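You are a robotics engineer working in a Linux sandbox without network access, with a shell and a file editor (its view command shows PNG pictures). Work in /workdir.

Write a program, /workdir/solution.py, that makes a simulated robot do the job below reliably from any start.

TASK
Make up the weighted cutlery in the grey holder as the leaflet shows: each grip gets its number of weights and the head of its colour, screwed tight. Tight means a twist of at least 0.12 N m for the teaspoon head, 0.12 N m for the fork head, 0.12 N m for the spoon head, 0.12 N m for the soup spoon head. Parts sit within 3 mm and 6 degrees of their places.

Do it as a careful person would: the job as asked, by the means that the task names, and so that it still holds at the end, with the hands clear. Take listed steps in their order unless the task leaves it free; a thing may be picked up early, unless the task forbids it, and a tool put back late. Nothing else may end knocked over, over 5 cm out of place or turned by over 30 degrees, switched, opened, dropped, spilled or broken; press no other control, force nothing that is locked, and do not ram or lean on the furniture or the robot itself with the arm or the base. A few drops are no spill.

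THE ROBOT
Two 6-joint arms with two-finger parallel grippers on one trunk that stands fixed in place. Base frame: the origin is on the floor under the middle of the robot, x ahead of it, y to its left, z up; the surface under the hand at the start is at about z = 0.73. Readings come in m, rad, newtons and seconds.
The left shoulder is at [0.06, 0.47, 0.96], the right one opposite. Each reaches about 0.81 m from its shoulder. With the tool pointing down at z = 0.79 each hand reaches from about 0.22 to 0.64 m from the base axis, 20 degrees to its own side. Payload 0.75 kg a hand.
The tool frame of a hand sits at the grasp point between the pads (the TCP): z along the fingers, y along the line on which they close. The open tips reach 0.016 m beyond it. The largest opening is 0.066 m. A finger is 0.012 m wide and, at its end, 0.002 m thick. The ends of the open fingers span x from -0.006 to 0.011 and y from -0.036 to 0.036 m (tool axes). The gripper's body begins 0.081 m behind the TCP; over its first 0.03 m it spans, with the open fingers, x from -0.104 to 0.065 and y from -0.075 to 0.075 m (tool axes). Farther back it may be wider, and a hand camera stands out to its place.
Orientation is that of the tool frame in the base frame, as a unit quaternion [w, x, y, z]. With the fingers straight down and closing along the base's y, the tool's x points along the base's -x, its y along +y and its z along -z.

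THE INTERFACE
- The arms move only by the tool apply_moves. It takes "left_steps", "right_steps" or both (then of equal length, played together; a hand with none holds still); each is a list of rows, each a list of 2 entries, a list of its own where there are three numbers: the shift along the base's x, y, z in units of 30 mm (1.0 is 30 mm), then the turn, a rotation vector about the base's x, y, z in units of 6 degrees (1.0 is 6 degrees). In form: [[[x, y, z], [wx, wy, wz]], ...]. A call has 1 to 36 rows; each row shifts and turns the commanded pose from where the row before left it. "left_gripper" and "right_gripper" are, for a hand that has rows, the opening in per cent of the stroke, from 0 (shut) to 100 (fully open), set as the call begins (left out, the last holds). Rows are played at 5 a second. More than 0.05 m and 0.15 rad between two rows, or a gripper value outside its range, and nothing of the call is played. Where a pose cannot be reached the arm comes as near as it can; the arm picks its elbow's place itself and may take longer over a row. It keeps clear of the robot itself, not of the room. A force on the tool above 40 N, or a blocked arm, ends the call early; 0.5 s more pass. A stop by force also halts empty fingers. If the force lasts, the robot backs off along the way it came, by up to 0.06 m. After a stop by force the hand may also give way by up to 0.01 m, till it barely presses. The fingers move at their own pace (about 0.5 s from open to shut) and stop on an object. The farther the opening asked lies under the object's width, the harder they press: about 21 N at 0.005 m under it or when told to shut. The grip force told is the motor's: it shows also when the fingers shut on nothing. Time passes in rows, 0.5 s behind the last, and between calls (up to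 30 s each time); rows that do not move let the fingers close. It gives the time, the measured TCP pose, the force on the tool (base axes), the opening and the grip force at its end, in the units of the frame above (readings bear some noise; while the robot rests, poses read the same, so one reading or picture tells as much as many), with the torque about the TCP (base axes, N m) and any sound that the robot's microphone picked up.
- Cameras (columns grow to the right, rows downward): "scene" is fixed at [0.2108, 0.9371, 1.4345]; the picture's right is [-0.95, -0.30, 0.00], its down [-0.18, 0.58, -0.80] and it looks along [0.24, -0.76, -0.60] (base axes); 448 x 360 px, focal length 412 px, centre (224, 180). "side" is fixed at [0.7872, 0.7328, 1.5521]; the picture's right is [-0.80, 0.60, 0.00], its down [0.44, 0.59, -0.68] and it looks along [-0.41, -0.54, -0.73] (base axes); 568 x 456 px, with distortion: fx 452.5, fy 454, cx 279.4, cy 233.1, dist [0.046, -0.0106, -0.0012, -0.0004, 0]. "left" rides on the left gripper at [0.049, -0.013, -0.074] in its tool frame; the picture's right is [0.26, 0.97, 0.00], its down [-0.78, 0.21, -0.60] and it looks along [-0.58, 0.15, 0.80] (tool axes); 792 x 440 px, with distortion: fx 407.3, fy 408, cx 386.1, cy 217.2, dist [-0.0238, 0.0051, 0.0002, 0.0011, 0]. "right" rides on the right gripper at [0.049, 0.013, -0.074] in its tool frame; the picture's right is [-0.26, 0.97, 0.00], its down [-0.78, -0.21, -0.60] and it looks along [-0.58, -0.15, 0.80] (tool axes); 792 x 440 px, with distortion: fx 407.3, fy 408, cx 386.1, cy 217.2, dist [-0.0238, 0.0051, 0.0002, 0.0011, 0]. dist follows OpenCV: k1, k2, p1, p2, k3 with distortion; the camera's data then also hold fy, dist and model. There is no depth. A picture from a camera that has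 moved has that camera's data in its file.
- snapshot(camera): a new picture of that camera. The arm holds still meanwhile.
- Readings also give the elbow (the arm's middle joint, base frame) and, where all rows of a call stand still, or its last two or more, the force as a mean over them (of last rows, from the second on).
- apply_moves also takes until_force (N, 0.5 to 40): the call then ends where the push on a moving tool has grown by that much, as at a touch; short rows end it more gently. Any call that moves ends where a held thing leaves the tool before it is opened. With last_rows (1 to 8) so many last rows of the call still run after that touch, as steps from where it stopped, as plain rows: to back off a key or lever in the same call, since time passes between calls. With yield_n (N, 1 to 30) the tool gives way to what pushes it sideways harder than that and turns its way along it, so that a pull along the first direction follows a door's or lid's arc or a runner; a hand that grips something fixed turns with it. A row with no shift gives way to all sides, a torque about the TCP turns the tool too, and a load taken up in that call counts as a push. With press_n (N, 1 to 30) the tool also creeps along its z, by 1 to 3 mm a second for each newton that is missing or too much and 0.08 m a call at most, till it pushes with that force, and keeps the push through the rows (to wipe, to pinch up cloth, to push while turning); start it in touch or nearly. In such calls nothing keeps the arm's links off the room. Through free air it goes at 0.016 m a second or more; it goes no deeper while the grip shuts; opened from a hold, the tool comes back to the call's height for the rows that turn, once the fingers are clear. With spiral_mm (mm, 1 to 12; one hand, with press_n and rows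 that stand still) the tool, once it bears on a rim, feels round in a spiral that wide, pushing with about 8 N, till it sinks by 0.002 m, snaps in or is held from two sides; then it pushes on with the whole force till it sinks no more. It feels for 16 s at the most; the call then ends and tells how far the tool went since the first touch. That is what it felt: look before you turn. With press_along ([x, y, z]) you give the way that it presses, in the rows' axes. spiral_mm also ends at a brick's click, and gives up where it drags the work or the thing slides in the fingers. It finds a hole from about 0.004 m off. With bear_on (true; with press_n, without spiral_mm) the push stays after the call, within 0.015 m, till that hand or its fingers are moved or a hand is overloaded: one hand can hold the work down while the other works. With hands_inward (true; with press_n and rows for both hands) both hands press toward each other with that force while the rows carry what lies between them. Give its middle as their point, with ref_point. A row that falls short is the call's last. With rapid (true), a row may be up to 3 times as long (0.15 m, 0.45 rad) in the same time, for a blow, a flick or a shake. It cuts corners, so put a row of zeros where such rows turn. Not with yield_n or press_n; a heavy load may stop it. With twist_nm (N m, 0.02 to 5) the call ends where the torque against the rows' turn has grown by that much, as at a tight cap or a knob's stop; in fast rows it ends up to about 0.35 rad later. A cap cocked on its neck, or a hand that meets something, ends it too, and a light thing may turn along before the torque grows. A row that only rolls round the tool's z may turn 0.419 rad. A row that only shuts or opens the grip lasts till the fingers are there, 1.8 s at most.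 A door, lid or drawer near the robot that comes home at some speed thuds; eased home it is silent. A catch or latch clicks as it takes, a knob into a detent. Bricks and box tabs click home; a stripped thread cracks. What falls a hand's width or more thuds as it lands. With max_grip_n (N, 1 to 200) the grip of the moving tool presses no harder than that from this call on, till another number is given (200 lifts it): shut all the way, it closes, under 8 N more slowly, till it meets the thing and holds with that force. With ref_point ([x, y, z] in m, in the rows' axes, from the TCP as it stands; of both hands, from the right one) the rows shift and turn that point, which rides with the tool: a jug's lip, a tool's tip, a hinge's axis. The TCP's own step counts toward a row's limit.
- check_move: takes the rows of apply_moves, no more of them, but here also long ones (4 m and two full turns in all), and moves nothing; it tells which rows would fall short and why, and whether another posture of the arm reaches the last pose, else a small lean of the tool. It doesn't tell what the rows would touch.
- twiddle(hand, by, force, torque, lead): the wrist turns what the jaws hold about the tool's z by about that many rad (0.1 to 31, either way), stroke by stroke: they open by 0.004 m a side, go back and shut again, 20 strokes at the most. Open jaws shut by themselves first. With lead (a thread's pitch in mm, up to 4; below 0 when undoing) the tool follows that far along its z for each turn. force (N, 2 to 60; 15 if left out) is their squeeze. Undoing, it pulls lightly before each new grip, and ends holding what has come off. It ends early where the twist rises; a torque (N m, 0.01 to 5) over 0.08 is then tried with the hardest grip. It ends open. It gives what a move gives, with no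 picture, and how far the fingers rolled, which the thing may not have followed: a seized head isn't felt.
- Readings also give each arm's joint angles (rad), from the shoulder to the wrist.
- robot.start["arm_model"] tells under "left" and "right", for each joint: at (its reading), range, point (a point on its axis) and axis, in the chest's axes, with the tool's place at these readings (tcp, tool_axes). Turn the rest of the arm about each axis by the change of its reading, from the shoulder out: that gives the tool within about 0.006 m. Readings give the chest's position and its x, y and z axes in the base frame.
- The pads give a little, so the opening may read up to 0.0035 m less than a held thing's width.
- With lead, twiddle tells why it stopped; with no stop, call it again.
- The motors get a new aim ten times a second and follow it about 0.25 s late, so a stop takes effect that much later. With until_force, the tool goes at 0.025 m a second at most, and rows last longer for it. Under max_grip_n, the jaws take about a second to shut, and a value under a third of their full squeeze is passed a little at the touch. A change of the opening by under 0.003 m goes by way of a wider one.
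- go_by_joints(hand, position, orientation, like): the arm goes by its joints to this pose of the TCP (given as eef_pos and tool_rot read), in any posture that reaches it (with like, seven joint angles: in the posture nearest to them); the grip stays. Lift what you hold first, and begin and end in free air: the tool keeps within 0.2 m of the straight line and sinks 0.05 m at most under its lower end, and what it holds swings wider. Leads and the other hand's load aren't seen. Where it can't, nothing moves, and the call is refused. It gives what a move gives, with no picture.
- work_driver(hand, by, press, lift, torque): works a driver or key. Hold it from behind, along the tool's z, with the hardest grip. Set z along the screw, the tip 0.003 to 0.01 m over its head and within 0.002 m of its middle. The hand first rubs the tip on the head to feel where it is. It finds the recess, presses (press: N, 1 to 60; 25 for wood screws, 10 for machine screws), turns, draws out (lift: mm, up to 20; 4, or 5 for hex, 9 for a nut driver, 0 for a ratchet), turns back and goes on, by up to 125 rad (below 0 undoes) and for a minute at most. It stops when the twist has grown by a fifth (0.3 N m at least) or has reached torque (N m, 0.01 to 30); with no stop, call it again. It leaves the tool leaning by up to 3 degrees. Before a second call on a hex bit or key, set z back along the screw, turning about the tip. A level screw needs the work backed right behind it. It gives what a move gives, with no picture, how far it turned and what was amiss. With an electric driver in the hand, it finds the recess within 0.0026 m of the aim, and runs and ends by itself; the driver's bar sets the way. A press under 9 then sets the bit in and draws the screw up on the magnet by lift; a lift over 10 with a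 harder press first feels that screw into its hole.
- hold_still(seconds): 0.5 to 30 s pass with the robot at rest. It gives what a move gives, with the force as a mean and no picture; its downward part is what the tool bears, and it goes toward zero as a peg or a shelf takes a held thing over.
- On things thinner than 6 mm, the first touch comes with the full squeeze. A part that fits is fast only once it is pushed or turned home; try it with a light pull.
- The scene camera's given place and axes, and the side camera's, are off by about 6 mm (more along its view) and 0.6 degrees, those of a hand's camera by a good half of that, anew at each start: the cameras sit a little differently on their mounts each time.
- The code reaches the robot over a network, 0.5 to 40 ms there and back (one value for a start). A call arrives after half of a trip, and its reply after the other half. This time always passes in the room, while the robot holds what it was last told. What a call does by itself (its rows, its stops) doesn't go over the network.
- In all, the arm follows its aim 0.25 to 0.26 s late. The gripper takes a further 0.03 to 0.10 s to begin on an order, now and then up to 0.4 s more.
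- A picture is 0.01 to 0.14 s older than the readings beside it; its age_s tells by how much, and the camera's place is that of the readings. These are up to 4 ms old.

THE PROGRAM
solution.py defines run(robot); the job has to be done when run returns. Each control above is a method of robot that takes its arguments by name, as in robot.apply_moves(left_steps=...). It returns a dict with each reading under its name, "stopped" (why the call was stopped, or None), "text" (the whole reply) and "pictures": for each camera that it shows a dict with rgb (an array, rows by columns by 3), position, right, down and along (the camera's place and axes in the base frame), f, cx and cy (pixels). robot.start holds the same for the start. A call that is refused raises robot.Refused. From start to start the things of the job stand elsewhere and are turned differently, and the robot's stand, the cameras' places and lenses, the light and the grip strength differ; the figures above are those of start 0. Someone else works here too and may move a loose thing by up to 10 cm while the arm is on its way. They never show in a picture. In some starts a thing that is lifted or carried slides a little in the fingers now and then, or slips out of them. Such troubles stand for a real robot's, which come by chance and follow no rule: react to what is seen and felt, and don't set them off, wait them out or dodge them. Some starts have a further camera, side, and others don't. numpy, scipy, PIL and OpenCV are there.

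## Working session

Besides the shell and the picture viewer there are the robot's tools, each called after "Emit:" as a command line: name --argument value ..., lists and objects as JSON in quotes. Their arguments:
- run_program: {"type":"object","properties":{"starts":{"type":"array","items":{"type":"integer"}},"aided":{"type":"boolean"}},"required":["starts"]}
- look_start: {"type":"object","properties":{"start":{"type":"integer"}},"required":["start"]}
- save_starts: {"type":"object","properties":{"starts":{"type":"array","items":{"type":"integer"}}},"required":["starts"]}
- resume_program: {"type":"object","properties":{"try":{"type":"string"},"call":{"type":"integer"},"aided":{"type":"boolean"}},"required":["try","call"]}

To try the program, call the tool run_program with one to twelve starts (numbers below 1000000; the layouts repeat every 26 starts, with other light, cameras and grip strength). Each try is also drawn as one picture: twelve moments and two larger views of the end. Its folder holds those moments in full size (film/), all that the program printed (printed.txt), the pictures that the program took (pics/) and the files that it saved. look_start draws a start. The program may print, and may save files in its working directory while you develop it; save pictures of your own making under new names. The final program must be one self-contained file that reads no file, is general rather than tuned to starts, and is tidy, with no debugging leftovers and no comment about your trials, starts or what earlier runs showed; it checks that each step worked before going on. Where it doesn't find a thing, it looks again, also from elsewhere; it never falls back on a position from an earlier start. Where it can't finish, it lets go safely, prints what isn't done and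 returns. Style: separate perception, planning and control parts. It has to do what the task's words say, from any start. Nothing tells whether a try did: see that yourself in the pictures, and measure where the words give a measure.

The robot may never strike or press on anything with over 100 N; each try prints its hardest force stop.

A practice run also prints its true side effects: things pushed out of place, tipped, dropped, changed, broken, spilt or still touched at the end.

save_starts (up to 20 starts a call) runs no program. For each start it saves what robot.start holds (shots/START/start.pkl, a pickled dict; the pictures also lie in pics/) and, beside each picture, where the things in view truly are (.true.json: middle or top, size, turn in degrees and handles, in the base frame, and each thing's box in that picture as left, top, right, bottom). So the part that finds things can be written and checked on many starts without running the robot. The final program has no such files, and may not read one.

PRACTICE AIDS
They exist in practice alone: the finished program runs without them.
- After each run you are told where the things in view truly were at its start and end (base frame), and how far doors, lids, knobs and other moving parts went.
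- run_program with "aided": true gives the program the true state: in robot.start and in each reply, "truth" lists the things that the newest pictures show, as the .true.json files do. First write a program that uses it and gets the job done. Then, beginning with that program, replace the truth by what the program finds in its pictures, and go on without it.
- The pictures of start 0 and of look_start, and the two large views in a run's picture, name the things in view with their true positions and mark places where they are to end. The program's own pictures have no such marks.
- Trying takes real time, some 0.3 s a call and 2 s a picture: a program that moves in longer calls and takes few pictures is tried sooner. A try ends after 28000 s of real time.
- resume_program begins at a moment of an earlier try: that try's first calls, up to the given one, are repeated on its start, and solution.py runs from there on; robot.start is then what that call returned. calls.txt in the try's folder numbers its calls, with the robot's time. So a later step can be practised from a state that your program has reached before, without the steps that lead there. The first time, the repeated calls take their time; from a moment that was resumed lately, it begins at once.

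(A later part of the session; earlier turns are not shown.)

```bash
cd /workdir && grep -n "def fit" -A 24 src/d_world.py | sed -n 1,26p; cat src/e_planning.py | sed -n 1,300p
```

```text
193:    def fit(self, thing, views, search, spread=None, apart=None, held=()):
194-        sights = [(view, view.camera, self.hiding(view, thing, apart, held)) for view in views]
195-        return Fit(thing.shape, thing.pose, thing.loose_spread() if spread is None else spread, sights, search)
196-
197-    def record(self, view, thing, fit, index=0):
198-        weights, target = fit.evidence(index)
199-        turn = np.kron(np.eye(2), view.camera[:3, :3])
200-        white = np.linalg.inv(np.linalg.cholesky(np.eye(6) + (weights * SIGHTING_FLOOR ** 2) @ weights.T))
201-        self.sightings = [s for s in self.sightings if s.view is not view or s.thing is not thing]
202-        self.sightings.append(Sighting(view, thing, inverse(view.camera) @ fit.pose,
203-                                       white @ weights @ turn, white @ target))
204-
205-    def track(self, view, search=5 * MM, held=()):
206-        """Looks for the known things where they should be; returns the fits of those that were."""
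207-        found = {}
208-        for thing in self.things:
209-            if thing.may_show_in(view):
210-                fit = self.fit(thing, [view], search, held=held)
211-                if fit.convincing:
212-                    self.record(view, thing, fit)
213-                    thing.misses, found[thing] = 0, fit
214-                elif fit.expected.sum() >= 20 and fit.quality < 0.25:
215-                    thing.misses += 1
216-        return found
217-
# ======================================================================================
# Planning: clearances, routes and viewpoints
# ======================================================================================

OPEN = 66 * MM
PLATFORM_FRONT, PLATFORM_TOP = 0.19, 0.84
WALL_FROM_HOLDER, NEAREST_WALL = 0.775, -0.645
HAND_BOXES = np.array([[[-25, -77, -102], [25, 77, -69]], [[24, 2, -97], [63, 25, -71]],
                       [[-117, -30, -140], [-20, 30, -96]], [[-40, -40, -245], [40, 40, -100]]]) * MM
BODY_MARGIN, TIP_GIVE, FOREARM_RADIUS = 4 * MM, 2.5 * MM, 45 * MM
HEADROOM = TABLE_Z + 0.135


def skin(corners, spacing):
    """Points on the faces of the box around some corners."""
    low, high = corners.min(0), corners.max(0)
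    points = grid(*[np.linspace(a, b, int(np.ceil((b - a) / spacing)) + 1) for a, b in zip(low, high)])
    return points[np.any((points == low) | (points == high), 1)]


def head_profiles(colour):
    """(radius, z) profiles of the room that a head's stub, collar, stem and bowl take up as it turns."""
    top, wide = HEAD_LENGTH[colour], BOWL_RADIUS[colour]
    neck = 58 * MM
    bowl = [(max(wide * np.sin(a) ** 0.7, 4 * MM), neck + (top - neck) * (1 - np.cos(a)) / 2)
            for a in np.linspace(0, 3.14, 9)]
    if colour == "green":
        bowl = [(5 * MM, neck)] + [(wide, z) for z in np.linspace(neck + 16 * MM, top, 7)]
    return ([(STUB_RADIUS, z) for z in np.linspace(0, STUB_LENGTH, 3)],
            [(COLLAR_RADIUS, z) for z in np.linspace(STUB_LENGTH, COLLAR_TOP, 3)],
            [(5 * MM, z) for z in np.linspace(COLLAR_TOP, neck, 5)], bowl)


@functools.cache
def bulk(kind, colour):
    """A thing as clouds of surface points, one for each convex part."""
    if kind == "head":
        return [lathe(profile, 14) for profile in head_profiles(colour)]
    if kind == "weight":
        return [lathe([(WEIGHT_RADIUS, z) for z in np.linspace(0, WEIGHT_LENGTH, 4)], 10)]
    shape = make_shape(kind, colour)
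    return [skin(corners, 7.5 * MM) for corners, tint in shape.pieces if kind != "holder" or tint == DARK]


def surface(thing):
    return carried(thing.pose, np.concatenate(bulk(thing.kind, thing.colour)))


def bounding_planes(corners):
    """Twelve planes around a cloud of points that is roughly round about z."""
    normals = np.r_[lathe([(1, 0)], 8), [EZ, -EZ, EZ, -EZ]]
    return np.c_[normals, -(corners @ normals.T).max(0)]


class Figure:
    """A hand at an opening, with what it holds, as convex solids in the tool frame.

    Behind the fingers come the rail, the camera, a bracket and the wrist.
    """

    def __init__(self, arm, width, load=None, held_at=None, margin=BODY_MARGIN):
        self.arm = arm
        pieces = finger_bodies(width) + [box(*ends) * [1, np.sign(arm.mount[1, 3]), 1] for ends in HAND_BOXES]
        solids = [faces(corners) for corners in pieces]
        margins = [0, 0, 0, 0] + [margin] * len(HAND_BOXES)
        self.corners = np.concatenate(pieces)
        self.margins = np.repeat([-TIP_GIVE] * 2 + margins[2:], 8)
        for cloud in bulk(load.kind, load.colour) if load else []:
            solids.append(planes_in(held_at, bounding_planes(cloud)))
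            margins.append(0)
            self.corners = np.r_[self.corners, carried(held_at, cloud)]
        self.margins = np.r_[self.margins, np.zeros(len(self.corners) - len(self.margins))]
        self.solids = np.array(solids) - np.multiply.outer(margins, [0, 0, 0, 1])[:, None]


@functools.cache
def bare_hand(arm, width, margin=BODY_MARGIN):
    return Figure(arm, width, margin=margin)


class Room:
    """What there is to keep clear of: the things, the table, the robot's platform and the wall on the right."""

    def __init__(self, clouds, wall):
        self.clouds, self.wall = clouds, wall
        self.points = np.concatenate([np.zeros((0, 3)), *clouds.values()])

    @classmethod
    def of(cls, world):
        clouds = {thing: surface(thing) for thing in world.things}
        if world.leaflet is not None:
            corner, sides = world.leaflet[0], world.leaflet[[1, 2]] - world.leaflet[0]
            clouds["leaflet"] = corner + grid(np.linspace(0, 1, 32), np.linspace(0, 1, 22)) @ sides
        return cls(clouds, world.holder.pose[1, 3] - WALL_FROM_HOLDER if world.holder else NEAREST_WALL)

    def without(self, *things):
        return Room({key: cloud for key, cloud in self.clouds.items() if key not in things}, self.wall)

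    def along_with(self, *things):
        return Room({**self.clouds, **{thing: surface(thing) for thing in things}}, self.wall)

    def forearm_clearance(self, arm, joints):
        elbows, wrists = np.moveaxis(arm.chain(joints)[0][:, 2:4], 1, 0)
        offsets = self.points[self.points[:, 2] > wrists[:, 2].min() - 2 * FOREARM_RADIUS][::3] - wrists[:, None]
        along = np.einsum("npc,nc->np", offsets, unit(elbows - wrists))
        squares = np.sum(offsets ** 2, 2) - np.clip(along, 0, arm.forearm) * along
        return np.sqrt(np.maximum(squares.min(1, initial=1.0), 0)) - FOREARM_RADIUS

    def clearance(self, figure, joints):
        """For each posture, the least distance from the figure and the forearm to anything, up to 30 mm."""
        if len(joints) == 0:
            return np.zeros(0)
        arm = figure.arm
        tools = arm.true_pose(joints)
        corners = carried(tools, figure.corners)
        x, y, z = np.moveaxis(corners, -1, 0)
        fixed = np.min([z - TABLE_Z, y - self.wall, np.maximum(x - PLATFORM_FRONT, z - PLATFORM_TOP),
                        np.maximum(TABLE_AREA[1, 1] + 0.03 - y, z - 1.0)], 0)
        least = np.minimum(np.minimum((fixed - figure.margins).min(1), self.forearm_clearance(arm, joints)), 0.03)
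        planes = figure.solids.transpose(1, 0, 2).reshape(-1, 4).astype(np.float32)
        low, high = corners.min(1) - 0.03, corners.max(1) + 0.03
        points = self.points[np.all((self.points > low.min(0)) & (self.points < high.max(0)), 1)]
        own_low, own_high = figure.corners.min(0), figure.corners.max(0)
        for k, back in enumerate(inverse(tools)):
            if least[k] > 0:
                local, margin = carried(back, points), least[k] + BODY_MARGIN
                local = local[np.all((local > own_low - margin) & (local < own_high + margin), 1)]
                depths = (planes[:, :3] @ local.T.astype(np.float32) + planes[:, 3:]).reshape(12, -1)
                least[k] = depths.max(0).min(initial=least[k])
        return least


def line(start, end, step=0.01):
    """Tool poses along the straight way from one pose to another, both included."""
    twist = difference(end, start)
    count = int(max(np.linalg.norm(twist[3:]) / step, np.linalg.norm(twist[:3]) / (5 * step))) + 2
    return nudged(start, np.outer(np.linspace(0, 1, count), twist))


def arc(tool, pivot, angle):
    """Tool poses along a turn about the vertical through a point."""
    return turned_about(tool, pivot, about(EZ, np.linspace(0, angle, 12)))


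def joint_line(start, end):
    return np.linspace(start, end, int(np.abs(end - start).max() / 0.04) + 2)


def route(arm, room, figures, start, goal, wanted=0.02):
    """A way between two postures that keeps well clear, as legs of joint angles: up, across and down.

    The first figure holds on the way up, the second after it. A long way leads above the tallest parts
    if it can. Near its ends a way may be as tight as they are. Failing that, the least tight way is given.
    """
    def spare_along(path, rising):
        return np.r_[room.clearance(figures[0], path[rising]), room.clearance(figures[1], path[~rising])]

    ends = arm.true_pose(np.array([start, goal]))
    at_ends = spare_along(np.array([start, goal]), np.array([True, False])) - 1 * MM
    levels = ends[:, 2, 3].min() + np.arange(0, 0.33, 0.025)
    if np.linalg.norm(ends[0, :2, 3] - ends[1, :2, 3]) > 0.08:
        hanging = (ends[:, 2, 3] - carried(ends, figures[1].corners)[..., 2].min(1)).max()
        levels = np.r_[levels[levels >= HEADROOM + hanging], levels[levels < HEADROOM + hanging][::-1]]
    best, least_lack = None, 30.0
    inward, backward = unit((arm.shoulder - ends[:, :3, 3]) * [1, 1, 0]), -ends[:, :3, 2] * [1, 1, 0]
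    for level, slants in itertools.product(levels, (0.0 * inward, 0.5 * inward, backward)):
        legs = []
        for joints, end, slant in zip((start, goal), ends, slants):
            rise = max(level - end[2, 3], 0.0)
            leg = arm.joints_for(line(end, shifted(end, rise * (EZ + slant)))) if rise else joints[None]
            legs.append(np.r_[joints[None], leg[1:]])
        if any(len(leg) > 1 and arm.slack(leg[1:]).min() < min(arm.slack(leg[0]), 0) - 0.05 for leg in legs):
            continue
        legs = [legs[0], joint_line(legs[0][-1], legs[1][-1]), legs[1][::-1]]
        path = np.concatenate(legs)
        apart = np.linalg.norm(difference(arm.true_pose(path)[:, None], ends) * [0.1, 0.1, 0.1, 1, 1, 1], axis=-1)
        needed = np.minimum((at_ends + 0.2 * np.maximum(apart - 0.025, 0)).min(1), wanted)
        lack = 0.0
        for k in (2, 0, 1, 3):
            spare = spare_along(path[k::4], np.arange(k, len(path), 4) < len(legs[0]))
            lack = np.max((needed[k::4] - spare) / np.maximum(spare - 1.5 * MM, 1e-9), initial=lack)
            if lack >= least_lack:
                break
        if lack < least_lack:
            best, least_lack = legs, lack
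        if least_lack < 0.15:
            break
    return best


def parking(arm):
    """A posture that keeps the hand high and out of the other arm's way."""
    return arm.joints_for(pose(tool_turn(0.0, 0.0), arm.shoulder + [0.24, 0.0, 0.09]))


class Lookout:
    """Chooses high viewpoints for an arm's camera that show what has been seen least."""

    def __init__(self, arm):
        self.arm = arm
        side = np.sign(arm.shoulder[1])
        choices = grid(np.arange(0.24, 0.6, 0.08), side * np.arange(-0.04, 0.6, 0.09), [1.0, 1.07],
                       np.array([-100, -50, 0, 50, 100]) * DEG, np.array([-25, -5, 15]) * DEG)
        azimuth = heading(choices[:, :2] - arm.shoulder[:2]) + choices[:, 3]
        joints = arm.joints_for(pose(tool_turn(azimuth, choices[:, 4]), choices[:, :3]))
        self.postures = joints[arm.slack(joints) > 0.15]
        self.used = deque(maxlen=8)

    def shown(self, sample, points, joints):
        """How well each posture would show each point, judged with the fingers of a sample view."""
        cameras = self.arm.true_pose(joints) @ self.arm.camera_mount()
        places = carried(inverse(cameras), points)
        pixels = sample.project(places)
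        free = sample.sample(sample.free_of_fingers(), pixels, cv2.INTER_NEAREST)
        distance = np.linalg.norm(places, axis=-1)
        steep = (cameras[:, None, 2, 3] - points[:, 2]) / distance
        return free * sample.contains(pixels, 15) * (places[..., 2] > 0) * np.minimum(0.42 * steep / distance, 1)

    def choose(self, room, sample, start, points, need):
        """The next posture, with a clear way from the start and on to parking, and how well it shows each point."""
        shown, hand = self.shown(sample, points, self.postures), bare_hand(self.arm, OPEN)
        novelty = np.min([np.full(len(self.postures), 1.5)]
                         + [np.linalg.norm((self.postures - used) * [2, 1, 1, 1, 1, 0.5], axis=1)
                            for used in self.used], 0)
        ranking = np.argsort(-(shown @ need) * novelty ** 0.5)
        clear = (k for k in ranking if room.clearance(hand, joint_line(self.postures[k], parking(self.arm))).min() > 0.025)
        best = next((k for k in itertools.islice(clear, 12)
                     if route(self.arm, room, (hand, hand), start, self.postures[k])), ranking[0])
        self.used.append(self.postures[best])
        return self.postures[best], shown[best]


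# ======================================================================================
# Planning: grasps and transfers
# ======================================================================================

Grasp = namedtuple("Grasp", "height depth widths opening lean roll", defaults=[0.0])
Pick = namedtuple("Pick", "thing arm grasp tool way_out held score")
Strokes = namedtuple("Strokes", "arm grasp first last")
STAND_OFF, RETREAT, LIFT, FIRST_TURN = 45 * MM, 35 * MM, 25 * MM, 30 * DEG
WIDTHS = {"grip": (24.5, 29.5), "weight": (12, 17), "head": (23.5, 29)}
CLEAR_OF_BOWL = {"yellow": 33, "green": 38, "blue": 42, "red": 45}


def tool_on_part(grasp, azimuth):
    """The tool's pose in a part's frame: the pads, at the grasp's depth, cross the axis at its height."""
    turn = tool_turn(azimuth, grasp.lean) @ about(EZ, grasp.roll)
    return pose(turn, EZ * grasp.height - turn @ np.array([PAD_X, 0, grasp.depth]))


def grasps(height, depth, widths, opening, leans):
    """Grasps from sizes in mm and leans in degrees. The widths bound what the shut fingers may read."""
    return [Grasp(height * MM, depth * MM, np.multiply(widths, MM), opening * MM, lean * DEG) for lean in leans]


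def collar_leans(head, leans=(50, 46, 55, 42, 60, 38, 65, 34)):
    return [lean for lean in leans if lean >= CLEAR_OF_BOWL[head.colour]]


def usual_grasps(thing):
    """Ways to hold a part firmly enough to fit it, the most natural first."""
    if thing.upright:
        height, depth = {"grip": (92, 2), "weight": (14.5, 10), "head": (26, 8)}[thing.kind]
        leans = collar_leans(thing) if thing.kind == "head" else [10, 0, 20, 30, -10, 38, -20, 45, -30, 52]
    else:
        height, depth = {"grip": (75, 7), "weight": (13, 11), "head": (24, 7)}[thing.kind]
        leans = [50, 55, 60, 45, 70, 80, -40, -50]
    return grasps(height, depth, WIDTHS[thing.kind], 2 * HALF_WIDTH[thing.kind] / MM + 18, leans)


def lying_grasps(thing):
    """Ways to fetch a part that lies badly: anywhere along it, from any side, and askew if need be."""
    spots = {"grip": [(75, 28), (33, 28), (96, 28), (12, 28)], "weight": [(10, 18)], "head": [(22, 27), (45, 6)]}
    rolls = [0, 20, -20, 35, -35] + [90, 70, -70, 55, -55] * (thing.kind == "weight")
    return [grasp._replace(roll=roll * DEG)
            for roll, (height, width) in itertools.product(rolls, spots[thing.kind])
            for grasp in grasps(height, 11, (width / 5, 1.5 * width + 3), width + 17 + 14 * askew(roll * DEG),
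                                [*range(-130, -35, 10), *range(40, 135, 10)])]


def askew(roll):
    return abs(np.sin(2 * roll))


def far_grasps(thing):
    """Ways to fetch a standing part that is hard to get at: by its very top."""
    if thing.kind != "head":
        height, depth, opening = {"grip": (98, 8, 44), "weight": (18.5, 12, 27)}[thing.kind]
        return grasps(height, depth, WIDTHS[thing.kind], opening, range(22, 66, 2))
    top, wide = HEAD_LENGTH[thing.colour] / MM, 2 * BOWL_RADIUS[thing.colour] / MM
    return grasps(top - 20, 8, (0.6, wide + 2), wide + 14, range(30, 76, 4))


def holds_body(thing, grasp):
    """Whether a grasp is on the coloured body, which the camera then sees, and not on a head's bowl."""
    return grasp.height < 2 * thing.shape.middle[2]


def azimuths(kind, step=10):
    return np.arange(0, 360, 90 if kind == "grip" else step) * DEG
```

```bash
cd /workdir && cat src/e_planning.py | sed -n 301,580p
```

```text
def backed(tool, distance=STAND_OFF):
    return shifted(tool, -distance * tool[..., :3, 2])


def merits(arm, stages, least_slack=0.04):
    """How good each of several candidates is; minus infinity where it can't be done.

    A stage is (room, figure, tool poses, least clearance), with one pose for each candidate.
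    """
    joints = np.array([arm.joints_for(tools) for _, _, tools, _ in stages])
    slack = arm.slack(joints).min(0)
    fit = (slack > least_slack) & (np.abs(joints - joints[0]).max((0, 2)) < 1.1)
    spare = np.full(len(slack), 10 * MM)
    for (room, figure, _, least), postures in zip(stages, joints):
        spare[fit] = np.minimum(spare[fit], room.clearance(figure, postures[fit]) - least)
        fit &= spare > 0
    twist = np.nan_to_num(np.abs(joints[0][:, [3, 5]])) @ [0.25, 0.12]
    return np.where(fit, np.sqrt(np.maximum(spare, 0) / (10 * MM)) + np.minimum(slack / 0.3, 1) - twist, -np.inf)


class Place:
    """Where a part is to go: a pose on an anchor, how deep in an opening, and the turn it gets there."""

    def __init__(self, anchor, offset, depth=0.0, turn=0.0):
        self.anchor, self.offset, self.depth, self.turn = anchor, offset, depth, turn
        self.standing = offset[2, 2] > 0.8
        self.hover = depth + (16 if self.standing else 34) * MM

    @classmethod
    def socket(cls, holder, colour):
        return cls(holder, pose(place=socket_place(colour)), SOCKET_RIM - PLATE_TOP)

    @classmethod
    def bore(cls, grip, kind):
        depth, turn = (6 * MM, 0.0) if kind == "weight" else (GRIP_LENGTH - HEAD_SEAT - THREAD_LENGTH, FIRST_TURN)
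        return cls(grip, pose(place=EZ * (GRIP_LENGTH - depth)), depth, turn)

    @property
    def pose(self):
        return self.anchor.pose @ self.offset if self.anchor else self.offset

    def choices(self, arm, room, thing, grasp, held):
        """Tool poses that put a held part here, and their merits."""
        spins, nearly = (azimuths(thing.kind), 5 * MM) if self.standing else (np.zeros(1), 25 * MM)
        tools, turned = (self.pose @ pose(about(EZ, spins - turn)) @ inverse(held) for turn in (0.0, self.turn))
        hand, laden = bare_hand(arm, grasp.opening), Figure(arm, grasp.widths[1] - 1.5 * MM, thing, held)
        stages = [(room, hand, turned, 0.5 * MM), (room, hand, backed(turned, RETREAT), 3 * MM),
                  (room, laden, shifted(tools, EZ * self.hover), 3 * MM),
                  (room.without(self.anchor), laden, shifted(tools, EZ * nearly), 3 * MM)]
        return tools, merits(arm, stages)


def squared(frame, grasp, tool):
    """The pose that a part has once the pads have shut on it; if they come askew, they turn it."""
    skew = wrapped(heading(tool[:3, 1]) - heading(frame[:3, 2]), np.pi / 2) if grasp.roll else 0.0
    return turned_about(frame, carried(frame, EZ * grasp.height), about(EZ, skew))


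def possible_picks(arms, room, thing, caution=0.0, far=False):
    """For each arm and grasp the best way to take a part; the room includes the part.

    A far grasp is approached from above, and may go closer to things and to the joints' ends.
    """
    choices = usual_grasps if not far else far_grasps if thing.upright else lying_grasps
    step, margin, slack = (3, 1 * MM, 0.005) if far else (10, BODY_MARGIN, 0.04)
    rest = room.without(thing)
    for (rank, grasp), arm, frame in itertools.product(enumerate(choices(thing)), arms, thing.frames()):
        hand, tools = bare_hand(arm, grasp.opening, margin), frame @ tool_on_part(grasp, azimuths(thing.kind, step))
        tools = tools[(np.abs(tools[:, 2, 1]) < 0.6) & (tools[:, 2, 2] < 0)]
        if len(tools) == 0:
            continue
        ways_out = STAND_OFF * (np.tile(EZ, (len(tools), 1)) if far else -tools[:, :3, 2])
        scores = merits(arm, [(room, hand, tools, 1.5 * MM + caution),
                              (room, hand, shifted(tools, ways_out / 2), 2 * MM + caution),
                              (room, hand, shifted(tools, ways_out), 4 * MM),
                              (rest, hand, shifted(tools, EZ * LIFT), 2 * MM)], slack)
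        best = scores.argmax()
        if np.isfinite(scores[best]):
            held = inverse(tools[best]) @ squared(frame, grasp, tools[best])
            yield Pick(thing, arm, grasp, tools[best], ways_out[best], held,
                       scores[best] - (askew(grasp.roll) if far else 0.1 * rank))


def vantage(room, pick):
    """A tool pose near the start of a pick's approach from which the camera has the part's coloured body in view."""
    thing, arm, grasp = pick.thing, pick.arm, pick.grasp
    height = grasp.height if holds_body(thing, grasp) else COLLAR_TOP - 8 * MM
    tilts, backs, drops = grid(np.arange(0, 50, 10) * DEG, STAND_OFF * np.arange(1, 4, 0.5), [0, 0.02, 0.04]).T
    aimed = shifted(pick.tool, (height - grasp.height) * thing.pose[:3, 2]) @ pose(about(EY, tilts))
    tools = aimed @ pose(place=np.outer(drops, EX) - np.outer(backs, EZ))
    _, down, along = carried(inverse(tools @ arm.camera_mount()), carried(thing.pose, EZ * height)).T
    clear = np.isfinite(merits(arm, [(room, bare_hand(arm, grasp.opening), tools, 4 * MM)]))
    return tools[np.argmin(backs + drops + 0.1 * tilts + (down < -0.38 * along) + 2 * ~clear)]


def best_pick(picks, room, place):
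    """Of the picks of one part, the one that serves best for a place, or None."""
    best, best_score = None, -np.inf
    for pick in picks:
        if best_score > pick.score + 1.8:
            break
        score = pick.score + place.choices(pick.arm, room.without(pick.thing), pick.thing, pick.grasp, pick.held)[1].max()
        if score > best_score:
            best, best_score = pick, score
    return best


def free_places(room, thing):
    """Places on the table, in reach of both arms, where a part could rest for a while; best first.

    A lying part may also be laid down again, turned another way.
    """
    spots = grid(np.arange(0.27, 0.46, 0.02), np.arange(-0.40, 0.50, 0.02), [TABLE_Z])
    gaps = np.array([np.linalg.norm(room.points[::2, :2] - spot[:2], axis=1).min(initial=1.0) for spot in spots])
    scores = (np.minimum(np.minimum(gaps, spots[:, 0] - PLATFORM_FRONT - 0.04), 0.08)
              - 0.12 * np.linalg.norm(spots[:, :2] - [0.35, 0.0], axis=1))
    chosen = []
    for spot in spots[[k for k in np.argsort(-scores) if gaps[k] > 0.035]]:
        if len(chosen) < 20 and all(np.linalg.norm(spot - other) > 0.05 for other in chosen):
            chosen.append(spot)
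    yaws = np.array([0, 30, 60] if thing.kind == "grip" else [0]) * DEG
    frames = [pose(about(EZ, yaw), spot) for spot in chosen for yaw in yaws]
    for spot, yaw in itertools.product([] if thing.upright else chosen, np.arange(2, 10) * 45 * DEG):
        turned = turned_about(thing.pose, thing.middle, about(EZ, yaw - heading(thing.pose[:3, 2])))
        frames.append(shifted(turned, (spot - thing.middle) * [1, 1, 0]))
    return [Place(None, frame) for frame in frames]


class Mover:
    """Plans the next move, a pick and its target, in the world as it is known."""

    ORDER = ("grip", "weight", "head")

    def __init__(self, world):
        self.arms, self.room = list(world.arms.values()), Room.of(world)
        self.loose = [thing for kind in self.ORDER for thing in world.loose(kind)]
        self.grips = {colour: Thing("grip", colour, Place.socket(world.holder, colour).pose) for colour in RECIPE}

    def picks(self, room, thing, caution=0.0, far=False):
        return sorted(possible_picks(self.arms, room, thing, caution, far), key=lambda pick: -pick.score)

    def can_take(self, room, thing, caution=0.0):
        return any(possible_picks(self.arms, room, thing, caution))

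    def can_fetch(self, room, thing):
        return self.can_take(room, thing) or any(possible_picks(self.arms, room, thing, far=True))

    def can_put(self, room, thing, place):
        standing = Thing(thing.kind, thing.colour, pose())
        merit = (place.choices(arm, room, standing, grasp, inverse(tool_on_part(grasp, 0.0)))[1].max()
                 for grasp in usual_grasps(standing) for arm in self.arms)
        return any(map(np.isfinite, merit))

    def when_due(self, room, thing):
        """A room as it will be when a part's turn comes: earlier parts used up, the holder filled."""
        earlier = self.ORDER[:self.ORDER.index(thing.kind)]
        others = [grip for grip in self.grips.values() if grip.colour != thing.colour]
        filling = {"grip": others, "weight": others, "head": [*self.grips.values(), *map(head_on, others)]}
        return room.without(*[t for t in self.loose if t.kind in earlier]).along_with(*filling[thing.kind])

    def can_stand_up(self, room, thing):
        standing = pose(about(EZ, heading(thing.pose[:3, 2])), [*thing.middle[:2], TABLE_Z])
        return best_pick(self.picks(room, thing, 1 * MM), room, Place(None, standing)) is not None

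    def aside(self, thing, suits):
        """A move to a free place where the part suits a purpose and can be taken again, or None.

        For a part that can't be stood up as it lies, it will do to lay it down so that it can.
        """
        stands = thing.upright
        for far in (False, True):
            picks = self.picks(self.room, thing, far=far)[:10]
            for stop in free_places(self.room, thing) if picks else []:
                pick = best_pick(picks, self.room, stop)
                if pick:
                    stands |= stop.standing
                    there = Thing(thing.kind, thing.colour, stop.pose)
                    after = self.room.without(thing).along_with(there)
                    if self.can_take(self.when_due(after, there), there, 2 * MM) and (
                            suits(after, there) or not stands and self.can_stand_up(after, there)):
                        return pick, stop
        return None

    def hindrances(self, spot, works, spared):
        """The fewest loose parts around a spot that have to go for works(room) to hold, nearest first."""
        distances = {t: np.linalg.norm((t.middle - spot)[:2]) for t in self.loose if t not in spared}
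        gone = sorted((t for t in distances if distances[t] < 0.25), key=distances.get)
        if not works(self.room.without(*gone)):
            return []
        for thing in gone[::-1]:
            rest = [t for t in gone if t is not thing]
            gone = rest if works(self.room.without(*rest)) else gone
        return gone

    def make_way(self, spot, works, spared, depth=2):
        """A move that takes away a hindrance, or else a part that keeps one from being taken, or None."""
        for _ in range(3):
            blockers = self.hindrances(spot, works, spared)
            moves = itertools.chain(
                (self.aside(t, lambda after, _: works(after.without(*blockers))) for t in blockers),
                (self.set_free(t, spared, depth - 1) for t in blockers if depth))
            move = next(filter(None, moves), None)
            if move or not blockers:
                return move
            spared = spared + blockers[:1]
        return None

    def set_free(self, thing, spared=(), depth=2):
        return self.make_way(thing.middle, lambda room: self.can_fetch(room, thing), [*spared, thing], depth)

    def towards(self, errands):
        """The next move for one of some (part, place) pairs, or None.

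        If no part can go to its place at once, one is set down on the way, or room is made for it.
        """
        options = []
        for thing, place in errands:
            picks = self.picks(self.room, thing)
            pick = best_pick(picks, self.room, place)
            if pick:
                return pick, place
            options.append((thing, place, picks))
        for thing, place, picks in sorted(options, key=lambda option: not option[2]):
            if not self.can_put(self.room.without(thing), thing, place):
                move = self.make_way(place.pose[:3, 3], lambda room: self.can_put(room.without(thing), thing, place), [thing])
            else:
                move = self.aside(thing, lambda after, there: best_pick(self.picks(after, there, 1 * MM), after, place))
                move = move or self.set_free(thing)
            if move:
                return move
        return None

    def walled_in(self):
        """The parts that could hardly be taken any more once the holder has filled up."""
        bare = self.room.without(*self.loose)
        return [thing for thing in self.loose
                if not self.can_take(self.when_due(bare, thing).along_with(thing), thing, 1.5 * MM)]

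    def clearing(self, parts):
        """The next move that gets one of some parts out into the open, or None."""
        moves = itertools.chain((self.aside(thing, lambda *_: True) for thing in parts), map(self.set_free, parts))
        return next(filter(None, moves), None)


def plan_strokes(arms, room, grip):
    """The arm, grasp and widest range of azimuths for turning a grip's head; the room is without that head."""
    head = head_on(grip)
    room, best, widest = room.along_with(head), None, 15 * DEG
    angles = np.arange(180, -180, -5) * DEG
    for grasp, arm in itertools.product(grasps(27.5, 8, WIDTHS["head"], 41, collar_leans(head)), arms):
        hand, tools = bare_hand(arm, grasp.opening), head.pose @ tool_on_part(grasp, angles)
        joints = arm.joints_for(tools)
        fit = (arm.slack(joints) > 0.12) & (np.abs(joints - np.roll(joints, 1, 0)).max(1) < 0.25)
        fit[fit] = room.clearance(hand, joints[fit]) > 3 * MM
        for good, run in itertools.groupby(range(len(angles)), lambda k: fit[k]):
            run = list(run)
            excess = max(len(run) - 29, 0) // 2
            first, last = angles[run[excess]], angles[run[-1 - excess]]
            if good and first - last > widest + 6 * DEG:
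                entry = backed(head.pose @ tool_on_part(grasp, np.array([(first + last) / 2])))
                if np.isfinite(merits(arm, [(room, hand, entry, 4 * MM)])[0]):
                    best, widest = Strokes(arm, grasp, first, last), first - last
    return best


def head_order(arms, room, grips):
    """The order of the heads in which the finished ones hinder the turning of the others least."""
    @functools.cache
    def effort(grip, before):
        strokes = plan_strokes(arms, room.along_with(*map(head_on, before)), grip)
        return 1 / (strokes.first - strokes.last) if strokes else 100.0

    return min(itertools.permutations(grips),
               key=lambda order: sum(effort(grip, frozenset(order[:k])) for k, grip in enumerate(order)))
```

```bash
cd /workdir && cat src/g_job.py src/h_run.py
```

```text
# ======================================================================================
# The job: moving about and looking
# ======================================================================================

class Workshop:
    """The two hands, and what they know of the table."""

    def __init__(self, robot):
        self.arms = [Arm(name, robot.start) for name in HANDS]
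        self.hands = {arm: Hand(robot, arm) for arm in self.arms}
        self.world = World({arm.hand: arm for arm in self.arms})
        self.lookouts = {arm: Lookout(arm) for arm in self.arms}
        self.samples = {arm: View(arm, robot.start, robot.start["pictures"][arm.hand]) for arm in self.arms}

    @property
    def room(self):
        return Room.of(self.world)

    def travel(self, hand, goal, opening=None):
        """Goes to a posture by a clear way; the fingers take their new opening once the hand has risen."""
        figures = [Figure(hand.arm, width, hand.load, hand.held) for width in (hand.width, opening or hand.width)]
        legs = route(hand.arm, self.room, figures, hand.joints, goal) if np.isfinite(goal).all() else None
        if legs is None:
            raise Setback("there is no clear way")
        rests = (0, 0, 2) if len(legs[2]) > 1 else (0, 2, 0)
        for leg, rest, order in zip(legs, rests, (None, opening, None)):
            if len(leg) > 1 and not hand.follow(leg, 0.8 if hand.load else 1.0, rest, opening=order):
                raise Setback("the arm was stopped on its way", hand.tool[:3, 3])

    def park(self, hand):
        if np.abs(hand.joints - parking(hand.arm)).max() > 0.2:
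            self.travel(hand, parking(hand.arm))

    def take(self, arm):
        """Parks the other hand and gives that of this arm."""
        for hand in self.hands.values():
            if hand.arm is not arm:
                self.park(hand)
        return self.hands[arm]

    def look_over(self, arm, points, count, fading=0.35):
        """Pictures from above that together show the points best."""
        hand, need, views = self.take(arm), np.ones(len(points)), []
        for _ in range(count):
            posture, shown = self.lookouts[arm].choose(self.room, self.samples[arm], hand.joints, points, need)
            need *= fading ** shown
            self.travel(hand, posture, OPEN)
            views.append(hand.look())
        return views

    def half_table(self, arm):
        table = grid(*[np.arange(low + 0.05, high - 0.05, 0.03) for low, high in TABLE_AREA.T], [TABLE_Z])
        return table[table[:, 1] * np.sign(arm.shoulder[1]) > -0.12]

    def survey(self):
        """Calibrates both arms and their cameras, and finds the things."""
        world, views = self.world, []
        for arm in self.arms:
            views += self.look_over(arm, self.half_table(arm), 6)
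            fit_mount(arm, views[-6:])
        world.place_cameras(views)
        world.calibrate(views)
        for arm in self.arms[::-1]:
            points = surface(world.holder)[::12] if world.holder else self.half_table(arm)
            views += self.look_over(arm, points, 2, 1.0)
        if not world.calibrate(views):
            raise Setback("the holder is not to be seen")
        world.leaflet = find_leaflet(views)
        world.take_stock(views)

    def take_in(self, views):
        seen, _ = self.world.update(views)
        for grip in self.world.loose("grip"):
            if not grip.end_known:
                self.world.find_bore(grip, views)
        return seen

    def look_around(self, spot, radius=0.12):
        """Looks at a part of the table anew; gives the known things that were seen."""
        points = grid(*[np.linspace(-radius, radius, 7) + middle for middle in spot[:2]], [TABLE_Z])
        arm = min(self.arms, key=lambda arm: np.linalg.norm(arm.shoulder - spot))
        return self.take_in(self.look_over(arm, points, 3, 0.6))

    def look_everywhere(self):
        self.take_in([view for arm in self.arms for view in self.look_over(arm, self.half_table(arm), 5)])


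# ======================================================================================
# The job: handling a part
# ======================================================================================

TWIST, FIRST_DIP = 0.15, 8 * MM


class Handler(Workshop):
    """The steps of taking a part and putting it somewhere. Each checks itself and raises a Setback."""

    lost = None

    def pick_up(self, pick):
        """Takes a part and lifts it a little; gives the hand."""
        thing, grasp, world = pick.thing, pick.grasp, self.world
        hand, planned = self.take(pick.arm), inverse(thing.pose) @ pick.tool
        viewpoint = vantage(self.room, pick)
        self.travel(hand, pick.arm.joints_for(viewpoint), grasp.opening)
        view = hand.look()
        found = world.measure(view, thing)
        if found is None:
            world.replace(thing, None)
            raise Setback(f"the {thing} is not where it was", thing.middle)
        _, new = world.update([view])
        if found is not thing or new:
            raise Setback(f"things have shifted by the {thing}")
        tool = view.local(thing.pose) @ planned
        if not np.allclose(viewpoint, shifted(pick.tool, pick.way_out)):
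            self.travel(hand, pick.arm.joints_for(shifted(tool, pick.way_out)))
        hand.straight(shifted(tool, EZ * 3 * MM))
        note("arrive", difference(hand.tool, tool) * U)
        hand.home_in(tool, 1.3 * MM)
        held = inverse(hand.tool) @ tool @ pick.held
        held[1, 3] -= carried(held, EZ * grasp.height)[1]
        hand.shut()
        note("pick", thing, difference(hand.tool, tool) * U, "width", hand.width)
        if not hand.grips(grasp):
            hand.open(grasp.opening)
            hand.straight(shifted(hand.tool, pick.way_out))
            raise Setback(f"the {thing} was not gripped", thing.middle)
        world.replace(thing, None)
        hand.load, hand.grasp, hand.held = thing, grasp, held
        hand.straight(shifted(hand.tool, EZ * LIFT), rest=2)
        self.check_hold(hand)
        return hand

    def check_hold(self, hand):
        """Looks how the part sits in the fingers; gives the view."""
        if not hand.laden:
            raise Setback(f"the {hand.load} has slipped", hand.tool[:3, 3])
        view = hand.look()
        seen = self.world.held_pose(view, hand.load, hand.held) if holds_body(hand.load, hand.grasp) else None
        note("held", None if seen is None else difference(seen, hand.held) * U)
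        hand.held = hand.held if seen is None else seen
        return view

    def aim(self, hand, place):
        """Brings the held part over its place and looks; gives the pose that the part is to have."""
        thing, world = hand.load, self.world
        for _ in range(3):
            tools, scores = place.choices(hand.arm, self.room, thing, hand.grasp, hand.held)
            if not np.isfinite(scores.max()):
                raise Setback(f"the {thing} can't be brought to its place as it is held")
            goal, before = tools[scores.argmax()], hand.held
            self.travel(hand, hand.arm.joints_for(shifted(goal, EZ * place.hover)))
            view = self.check_hold(hand)
            carried_part = [Thing(thing.kind, thing.colour, hand.tool @ hand.held)]
            world.update([view], carried_part)
            target = place.pose
            if place.anchor and place.anchor.kind == "grip":
                seen = world.present_pose(view, place.anchor, freedom(1.2, 2, 1, 0.3), carried_part)
                note("anchor", None if seen is None else difference(seen @ place.offset, target) * U, view.jitter * U)
                target = target if seen is None else shifted(target, difference(seen @ place.offset, target)[3:])
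            if np.linalg.norm(difference(hand.held, before) * [0.1, 0.1, 0.1, 1, 1, 1]) < 7 * MM:
                spin = heading((inverse(place.pose) @ goal @ before)[:3, 0])
                return view.local(target @ pose(about(EZ, spin)))
        raise Setback(f"the {thing} keeps sliding in the fingers")

    def lower(self, hand, target, depth):
        """Lines the held part up just over an opening and lowers it; says whether it went all the way.

        A part that rests on the rim is not pushed, since it would swivel between the pads.
        """
        goal, foot = target @ inverse(hand.held), hand.held[:3, 3]
        protruding = carried(goal, np.concatenate(finger_bodies(hand.width)))[:, 2].min() - target[2, 3]
        mouth, inside = target[:3, 3] + EZ * depth, min(depth, np.clip(protruding - 1.5 * MM, 2.5 * MM, FIRST_DIP))
        hand.straight(shifted(goal, EZ * (depth + 7 * MM)))
        note("arrive", difference(hand.tool, goal) * U)
        miss = hand.line_up(foot, mouth, 0.7 * MM if depth else 3 * MM)
        short = hand.dip(foot, mouth[2] - inside, 1 * MM, tries=1)
        if depth and short > inside - 0.5 * MM:
            note("RIM", miss / MM, short / MM, inside / MM, (carried(hand.tool, foot) - mouth) / MM)
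            return False
        short = hand.dip(foot, mouth[2] - inside, 1 * MM, tries=2)
        note("in", miss / MM, short / MM, inside / MM, (carried(hand.tool, foot) - mouth) / MM, difference(hand.tool, goal)[:3] / DEG, hand.reading[hand.name + "_force"])
        if depth > FIRST_DIP and short < 3.5 * MM:
            hand.straight(goal, pace=0.25)
            short = hand.dip(foot, target[2, 3], 1 * MM)
            note("down", difference(hand.tool, goal) * U, hand.reading[hand.name + "_force"])
        return short < 3.5 * MM or not depth

    def let_go(self, hand, place):
        """Starts the thread if there is one, opens the fingers and backs away; gives the part's pose."""
        if place.turn:
            hand.trace(arc(shifted(hand.tool, -EZ * 4 * MM), carried(hand.tool, hand.held[:3, 3]), -place.turn), 0.5)
        if not hand.laden:
            raise Setback(f"the {hand.load} has slipped", hand.tool[:3, 3])
        left_at, hand.load = hand.tool @ hand.held, None
        hand.open(hand.grasp.opening)
        note("open", hand.reading["text"].split("heard")[1:])
        hand.trace(line(hand.tool, backed(hand.tool, RETREAT), 0.005), 0.5, 2)
        return left_at

    def put_down(self, hand, place):
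        """Leaves the held part at a place; gives the pose at which it was left.

        Distance is what the camera tells least well, so a part that catches on a rim is tried nearer and farther.
        """
        for farther in np.array([0, -1.5, 1.5, 0]) * MM:
            target = self.aim(hand, place)
            sight = unit((target - hand.tool @ hand.arm.camera_mount())[:3, 3] * [1, 1, 0])
            if self.lower(hand, shifted(target, farther * sight), place.depth):
                return self.let_go(hand, place)
            hand.straight(shifted(hand.tool, EZ * (place.depth + 8 * MM)))
        raise Setback(f"the {hand.load} does not go in")

    def confirm(self, hand, thing):
        """Makes sure that a part that has been let go is where it should be."""
        world = self.world
        world.things.append(thing)
        seen = thing in world.update([hand.look()])[0] or thing in self.look_around(thing.middle, 0.05)
        off = difference(thing.pose, thing.guess)
        note("confirm", thing, seen, off * U)
        if not seen or thing.seated and (np.linalg.norm(off[:2]) > 5 * DEG or np.linalg.norm(off[3:]) > 5 * MM):
            world.replace(thing, None)
            raise Setback(f"the {thing} is not where it was left", thing.middle)

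    def set_aside(self, hand, place, drop=0.0):
        """Leaves the held part on the table, letting go of it that far above."""
        thing = hand.load
        left_at = self.put_down(hand, Place(None, shifted(place.pose, EZ * drop)))
        resting = nudged(place.pose, difference(left_at, place.pose) * [0, 0, 1, 1, 1, 0])
        part = Thing(thing.kind, thing.colour, resting)
        part.end_known = thing.end_known
        self.confirm(hand, part)

    def free_hands(self):
        """Sets down what a hand still holds, from a little higher if need be, and notes where a part was lost."""
        for hand in self.hands.values():
            thing = hand.load
            if hand.laden:
                for drop, place in itertools.product((0, 4 * MM, 10 * MM), free_places(self.room, thing)):
                    raised = Place(None, shifted(place.pose, EZ * drop))
                    if np.isfinite(raised.choices(hand.arm, self.room, thing, hand.grasp, hand.held)[1].max()):
                        return self.set_aside(hand, place, drop)
                raise Setback(f"there is no place for the {thing}")
            if thing:
                hand.load, self.lost = None, Thing(thing.kind, thing.colour, hand.tool @ hand.held)

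    def recover(self, setback):
        """After a setback: frees the hands and looks at the places where things may have changed."""
        spots = []
        for _ in range(4):
            note("SETBACK", setback, setback.near)
            spots += [] if setback.near is None else [setback.near]
            try:
                self.free_hands()
                while spots:
                    self.look_around(spots.pop())
                return
            except Setback as further:
                setback = further
        raise setback

    def turn_home(self, hand, strokes, head, gap):
        """Turns a head stroke by stroke from the gap that it has; says whether it came up tight."""
        def tool(azimuth):
            return shifted(head @ tool_on_part(strokes.grasp, azimuth), -EZ * min(sunk, gap))

        sunk, stops, span = 0.0, 0, strokes.first - strokes.last
        middle = azimuth = (strokes.first + strokes.last) / 2
        hand.straight(tool(middle), rest=0)
        while stops < 2 and sunk < gap + 1.5 * THREAD_PITCH:
            hand.trace(shifted(tool(np.linspace(azimuth, strokes.first, 30)), EZ * 2 * MM), 1.0, 2)
            hand.home_in(tool(strokes.first), 2.5 * MM)
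            hand.shut()
            before = hand.tool
            note("  shut", hand.width, difference(hand.tool, tool(strokes.first)) * U)
            if not hand.grips(strokes.grasp):
                hand.open(strokes.grasp.opening)
                hand.straight(backed(hand.tool))
                raise Setback("the collar was not gripped", head[:3, 3])
            done = hand.trace(tool(np.linspace(strokes.first, strokes.last, 30)), 0.8, 1, twist_nm=TWIST)
            turn = -difference(hand.tool, before)[2]
            r = hand.reading
            note("  stroke", round(turn / DEG), "of", round(span / DEG), "sunk", sunk / MM, difference(hand.tool, tool(strokes.first - turn)) * U, r[hand.name + "_force"], r[hand.name + "_torque"], r["text"].split("heard")[1:])
            stops = 0 if done else stops + 1 if turn < 35 * DEG else 1
            sunk += THREAD_PITCH * turn / (2 * np.pi)
            azimuth = strokes.first - turn
            hand.open(strokes.grasp.opening)
        hand.trace(tool(np.linspace(azimuth, middle, 30)), 1.0, 0)
        hand.straight(backed(tool(middle)), rest=2)
        return stops == 2

    def screw(self, grip, head):
        """Screws a head that stands on its grip home; says whether it is tight.

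        It is, if the gap is closed and the twist has stopped the hand, or the pads have slid round it.
        """
        world, tight = self.world, False
        strokes = plan_strokes(self.arms, self.room.without(head), grip)
        if strokes is None:
            raise Setback(f"there is no room to turn the {head}")
        note("strokes", strokes.arm.hand, strokes.grasp.lean / DEG, strokes.first / DEG, strokes.last / DEG)
        hand = self.take(strokes.arm)
        entry = backed(head_on(grip, THREAD_LENGTH).pose @ tool_on_part(strokes.grasp, (strokes.first + strokes.last) / 2))
        self.travel(hand, hand.arm.joints_for(entry), strokes.grasp.opening)
        for rounds_left in (3, 2, 1, 0):
            view = hand.look()
            world.replace(head, None)
            world.update([view], [head])
            head, gap = world.head_gap(view, grip)
            world.things.append(head)
            note("gap", None if gap is None else gap / MM, tight)
            if gap is None:
                raise Setback(f"the {head} can't be made out")
            closed = gap < 2.2 * MM
            if tight and closed or not rounds_left:
                return tight and closed
            tight = self.turn_home(hand, strokes, view.local(head.pose), max(gap, 0.0)) or closed
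# ======================================================================================
# The job: its steps in the leaflet's order
# ======================================================================================

class Job(Handler):
    """Grips, then weights, then heads; each step is tried again after a setback."""

    def __init__(self, robot):
        super().__init__(robot)
        self.grips = {}
        self.weights = dict.fromkeys(RECIPE, 0)
        self.heads = {}
        self.tight = set()
        self.given_up = 0
        self.first_colours = []

    def missing(self):
        """How many of the parts that are still needed are not known, or not well enough."""
        known = [t for t in self.world.things if t.kind in ("grip", "head") and t.end_known]
        needed = sum(RECIPE.values()) - sum(self.weights.values())
        return 2 * len(RECIPE) - len(known) + max(needed - len(self.world.loose("weight")), 0)

    def complete_stock(self):
        """Looks for parts that have gone out of sight, before the hands work among them.

        A weight that was lost over a grip and is nowhere to be seen has gone down its bore.
        """
        for _ in range(3):
            if self.missing() <= self.given_up:
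                break
            note("MISSING", self.missing(), [str(t) for t in self.world.things if t.kind != "weight"], len(self.world.loose("weight")))
            unclear = [grip for grip in self.world.loose("grip") if not grip.end_known]
            if unclear:
                self.look_around(unclear[0].middle)
            else:
                self.look_everywhere()
        if self.lost and self.lost.kind == "weight" and self.missing() > self.given_up:
            for colour, grip in self.grips.items():
                self.weights[colour] += int(np.linalg.norm((grip.middle - self.lost.middle)[:2]) < 25 * MM)
        self.given_up, self.lost = self.missing(), None

    def persist(self, step, *arguments):
        """Repeats a step until it says that it is done."""
        failures = 0
        for _ in range(16):
            try:
                self.complete_stock()
                if step(*arguments):
                    return
            except Setback as setback:
                failures += 1
                if failures > 8:
                    raise
                self.recover(setback)
        raise Setback("a step does not come to an end")

    def carry_out(self, pick, place):
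        """Makes a planned move; gives the hand if the part has not merely been set aside."""
        note("PLAN", pick.thing, pick.thing.pose[:2, 3], pick.arm.hand, "lean", round(np.arccos(np.clip(-pick.tool[2, 2], -1, 1)) / DEG), "direct" if place.anchor else place.pose[:2, 3])
        hand = self.pick_up(pick)
        if place.anchor is None:
            self.set_aside(hand, place)
            return None
        self.put_down(hand, place)
        return hand

    def plan(self, errands, name):
        """The next move for one of some (part, place) pairs."""
        errands = [(thing, place) for thing, place in errands if thing.end_known]
        if not errands:
            self.given_up = 0
            raise Setback(f"{name} is not to be found")
        move = Mover(self.world).towards(errands)
        if move is None:
            raise Setback(f"there is no way to bring {name}", errands[0][0].middle)
        return move

    def clear_the_way(self):
        """Moves one part that would be walled in later, but for one grip, which is to go in first."""
        mover = Mover(self.world)
        parts = mover.walled_in()
        self.first_colours = [part.colour for part in parts if part.kind == "grip"][:1]
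        move = mover.clearing([part for part in parts if part.kind != "grip" or part.colour not in self.first_colours])
        if move:
            self.carry_out(*move)
        return move is None

    def seat_grip(self):
        waiting = [colour for colour in RECIPE if colour not in self.grips]
        due = [colour for colour in self.first_colours if colour in waiting] or waiting
        pick, place = self.plan([(grip, Place.socket(self.world.holder, colour))
                                 for colour in due for grip in self.world.loose("grip", colour)], "a grip")
        hand = self.carry_out(pick, place)
        if hand:
            grip = Thing("grip", pick.thing.colour, place.pose, freedom(1.5, 3, 1, 0.5))
            grip.seated = True
            self.confirm(hand, grip)
            self.grips[grip.colour] = grip
        return hand is not None

    def add_weight(self, colour):
        if self.weights[colour] >= RECIPE[colour]:
            return True
        weights = sorted(self.world.loose("weight"), key=lambda weight: -weight.pose[1, 3])
        place = Place.bore(self.grips[colour], "weight")
        hand = self.carry_out(*self.plan([(weight, place) for weight in weights], "a weight"))
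        if hand:
            view, stuck = hand.look(), Thing("weight", "brass", place.pose, freedom(15, 0.1, 3, 5))
            self.world.update([view], [stuck])
            if self.world.shows(view, stuck):
                self.world.things.append(stuck)
                raise Setback("the weight has not dropped down the bore")
            self.weights[colour] += 1
        return hand is not None

    def fit_head(self, grip):
        colour = grip.colour
        if colour not in self.heads:
            errands = [(head, Place.bore(grip, "head")) for head in self.world.loose("head", colour)]
            hand = self.carry_out(*self.plan(errands, f"the {colour} head"))
            if hand is None:
                return False
            head = head_on(grip, THREAD_LENGTH)
            self.confirm(hand, head)
            self.heads[colour] = head
            checkpoint(self, "on_" + colour)
        if self.screw(grip, next(t for t in self.world.things if t.kind == "head" and t.colour == colour)):
            self.tight.add(colour)
        return True

    def work(self):
        if self.world.holder is None:
            self.survey()
            checkpoint(self, "survey")
        if not self.grips:
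            self.persist(self.clear_the_way)
        while len(self.grips) < len(RECIPE):
            self.persist(self.seat_grip)
            checkpoint(self, f"grip{len(self.grips)}")
        for colour, count in RECIPE.items():
            while self.weights[colour] < count:
                self.persist(self.add_weight, colour)
                checkpoint(self, f"weight_{colour}{self.weights[colour]}")
        room = self.room.without(*self.world.loose("head"))
        for grip in head_order(self.arms, room, [grip for grip in self.grips.values() if grip.colour not in self.tight]):
            self.persist(self.fit_head, grip)
            checkpoint(self, "head_" + grip.colour)

    def withdraw(self):
        """Lets go of anything held and takes both hands clear."""
        self.free_hands()
        for hand in self.hands.values():
            self.park(hand)

    def left_undone(self):
        return ([f"the {colour} grip is not seated" for colour in RECIPE if colour not in self.grips]
                + [f"the {colour} grip has {self.weights[colour]} of {count} weights"
                   for colour, count in RECIPE.items() if self.weights[colour] != count]
                + [f"the {colour} head is not screwed tight" for colour in RECIPE if colour not in self.tight])


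def finish(job, robot):
    for stage in (job.work, job.withdraw):
        try:
            stage()
        except (Setback, robot.Refused) as reason:
            print("Stopped:", reason)
    undone = job.left_undone()
    print("Not done: " + "; ".join(undone) if undone else "Done.")
```

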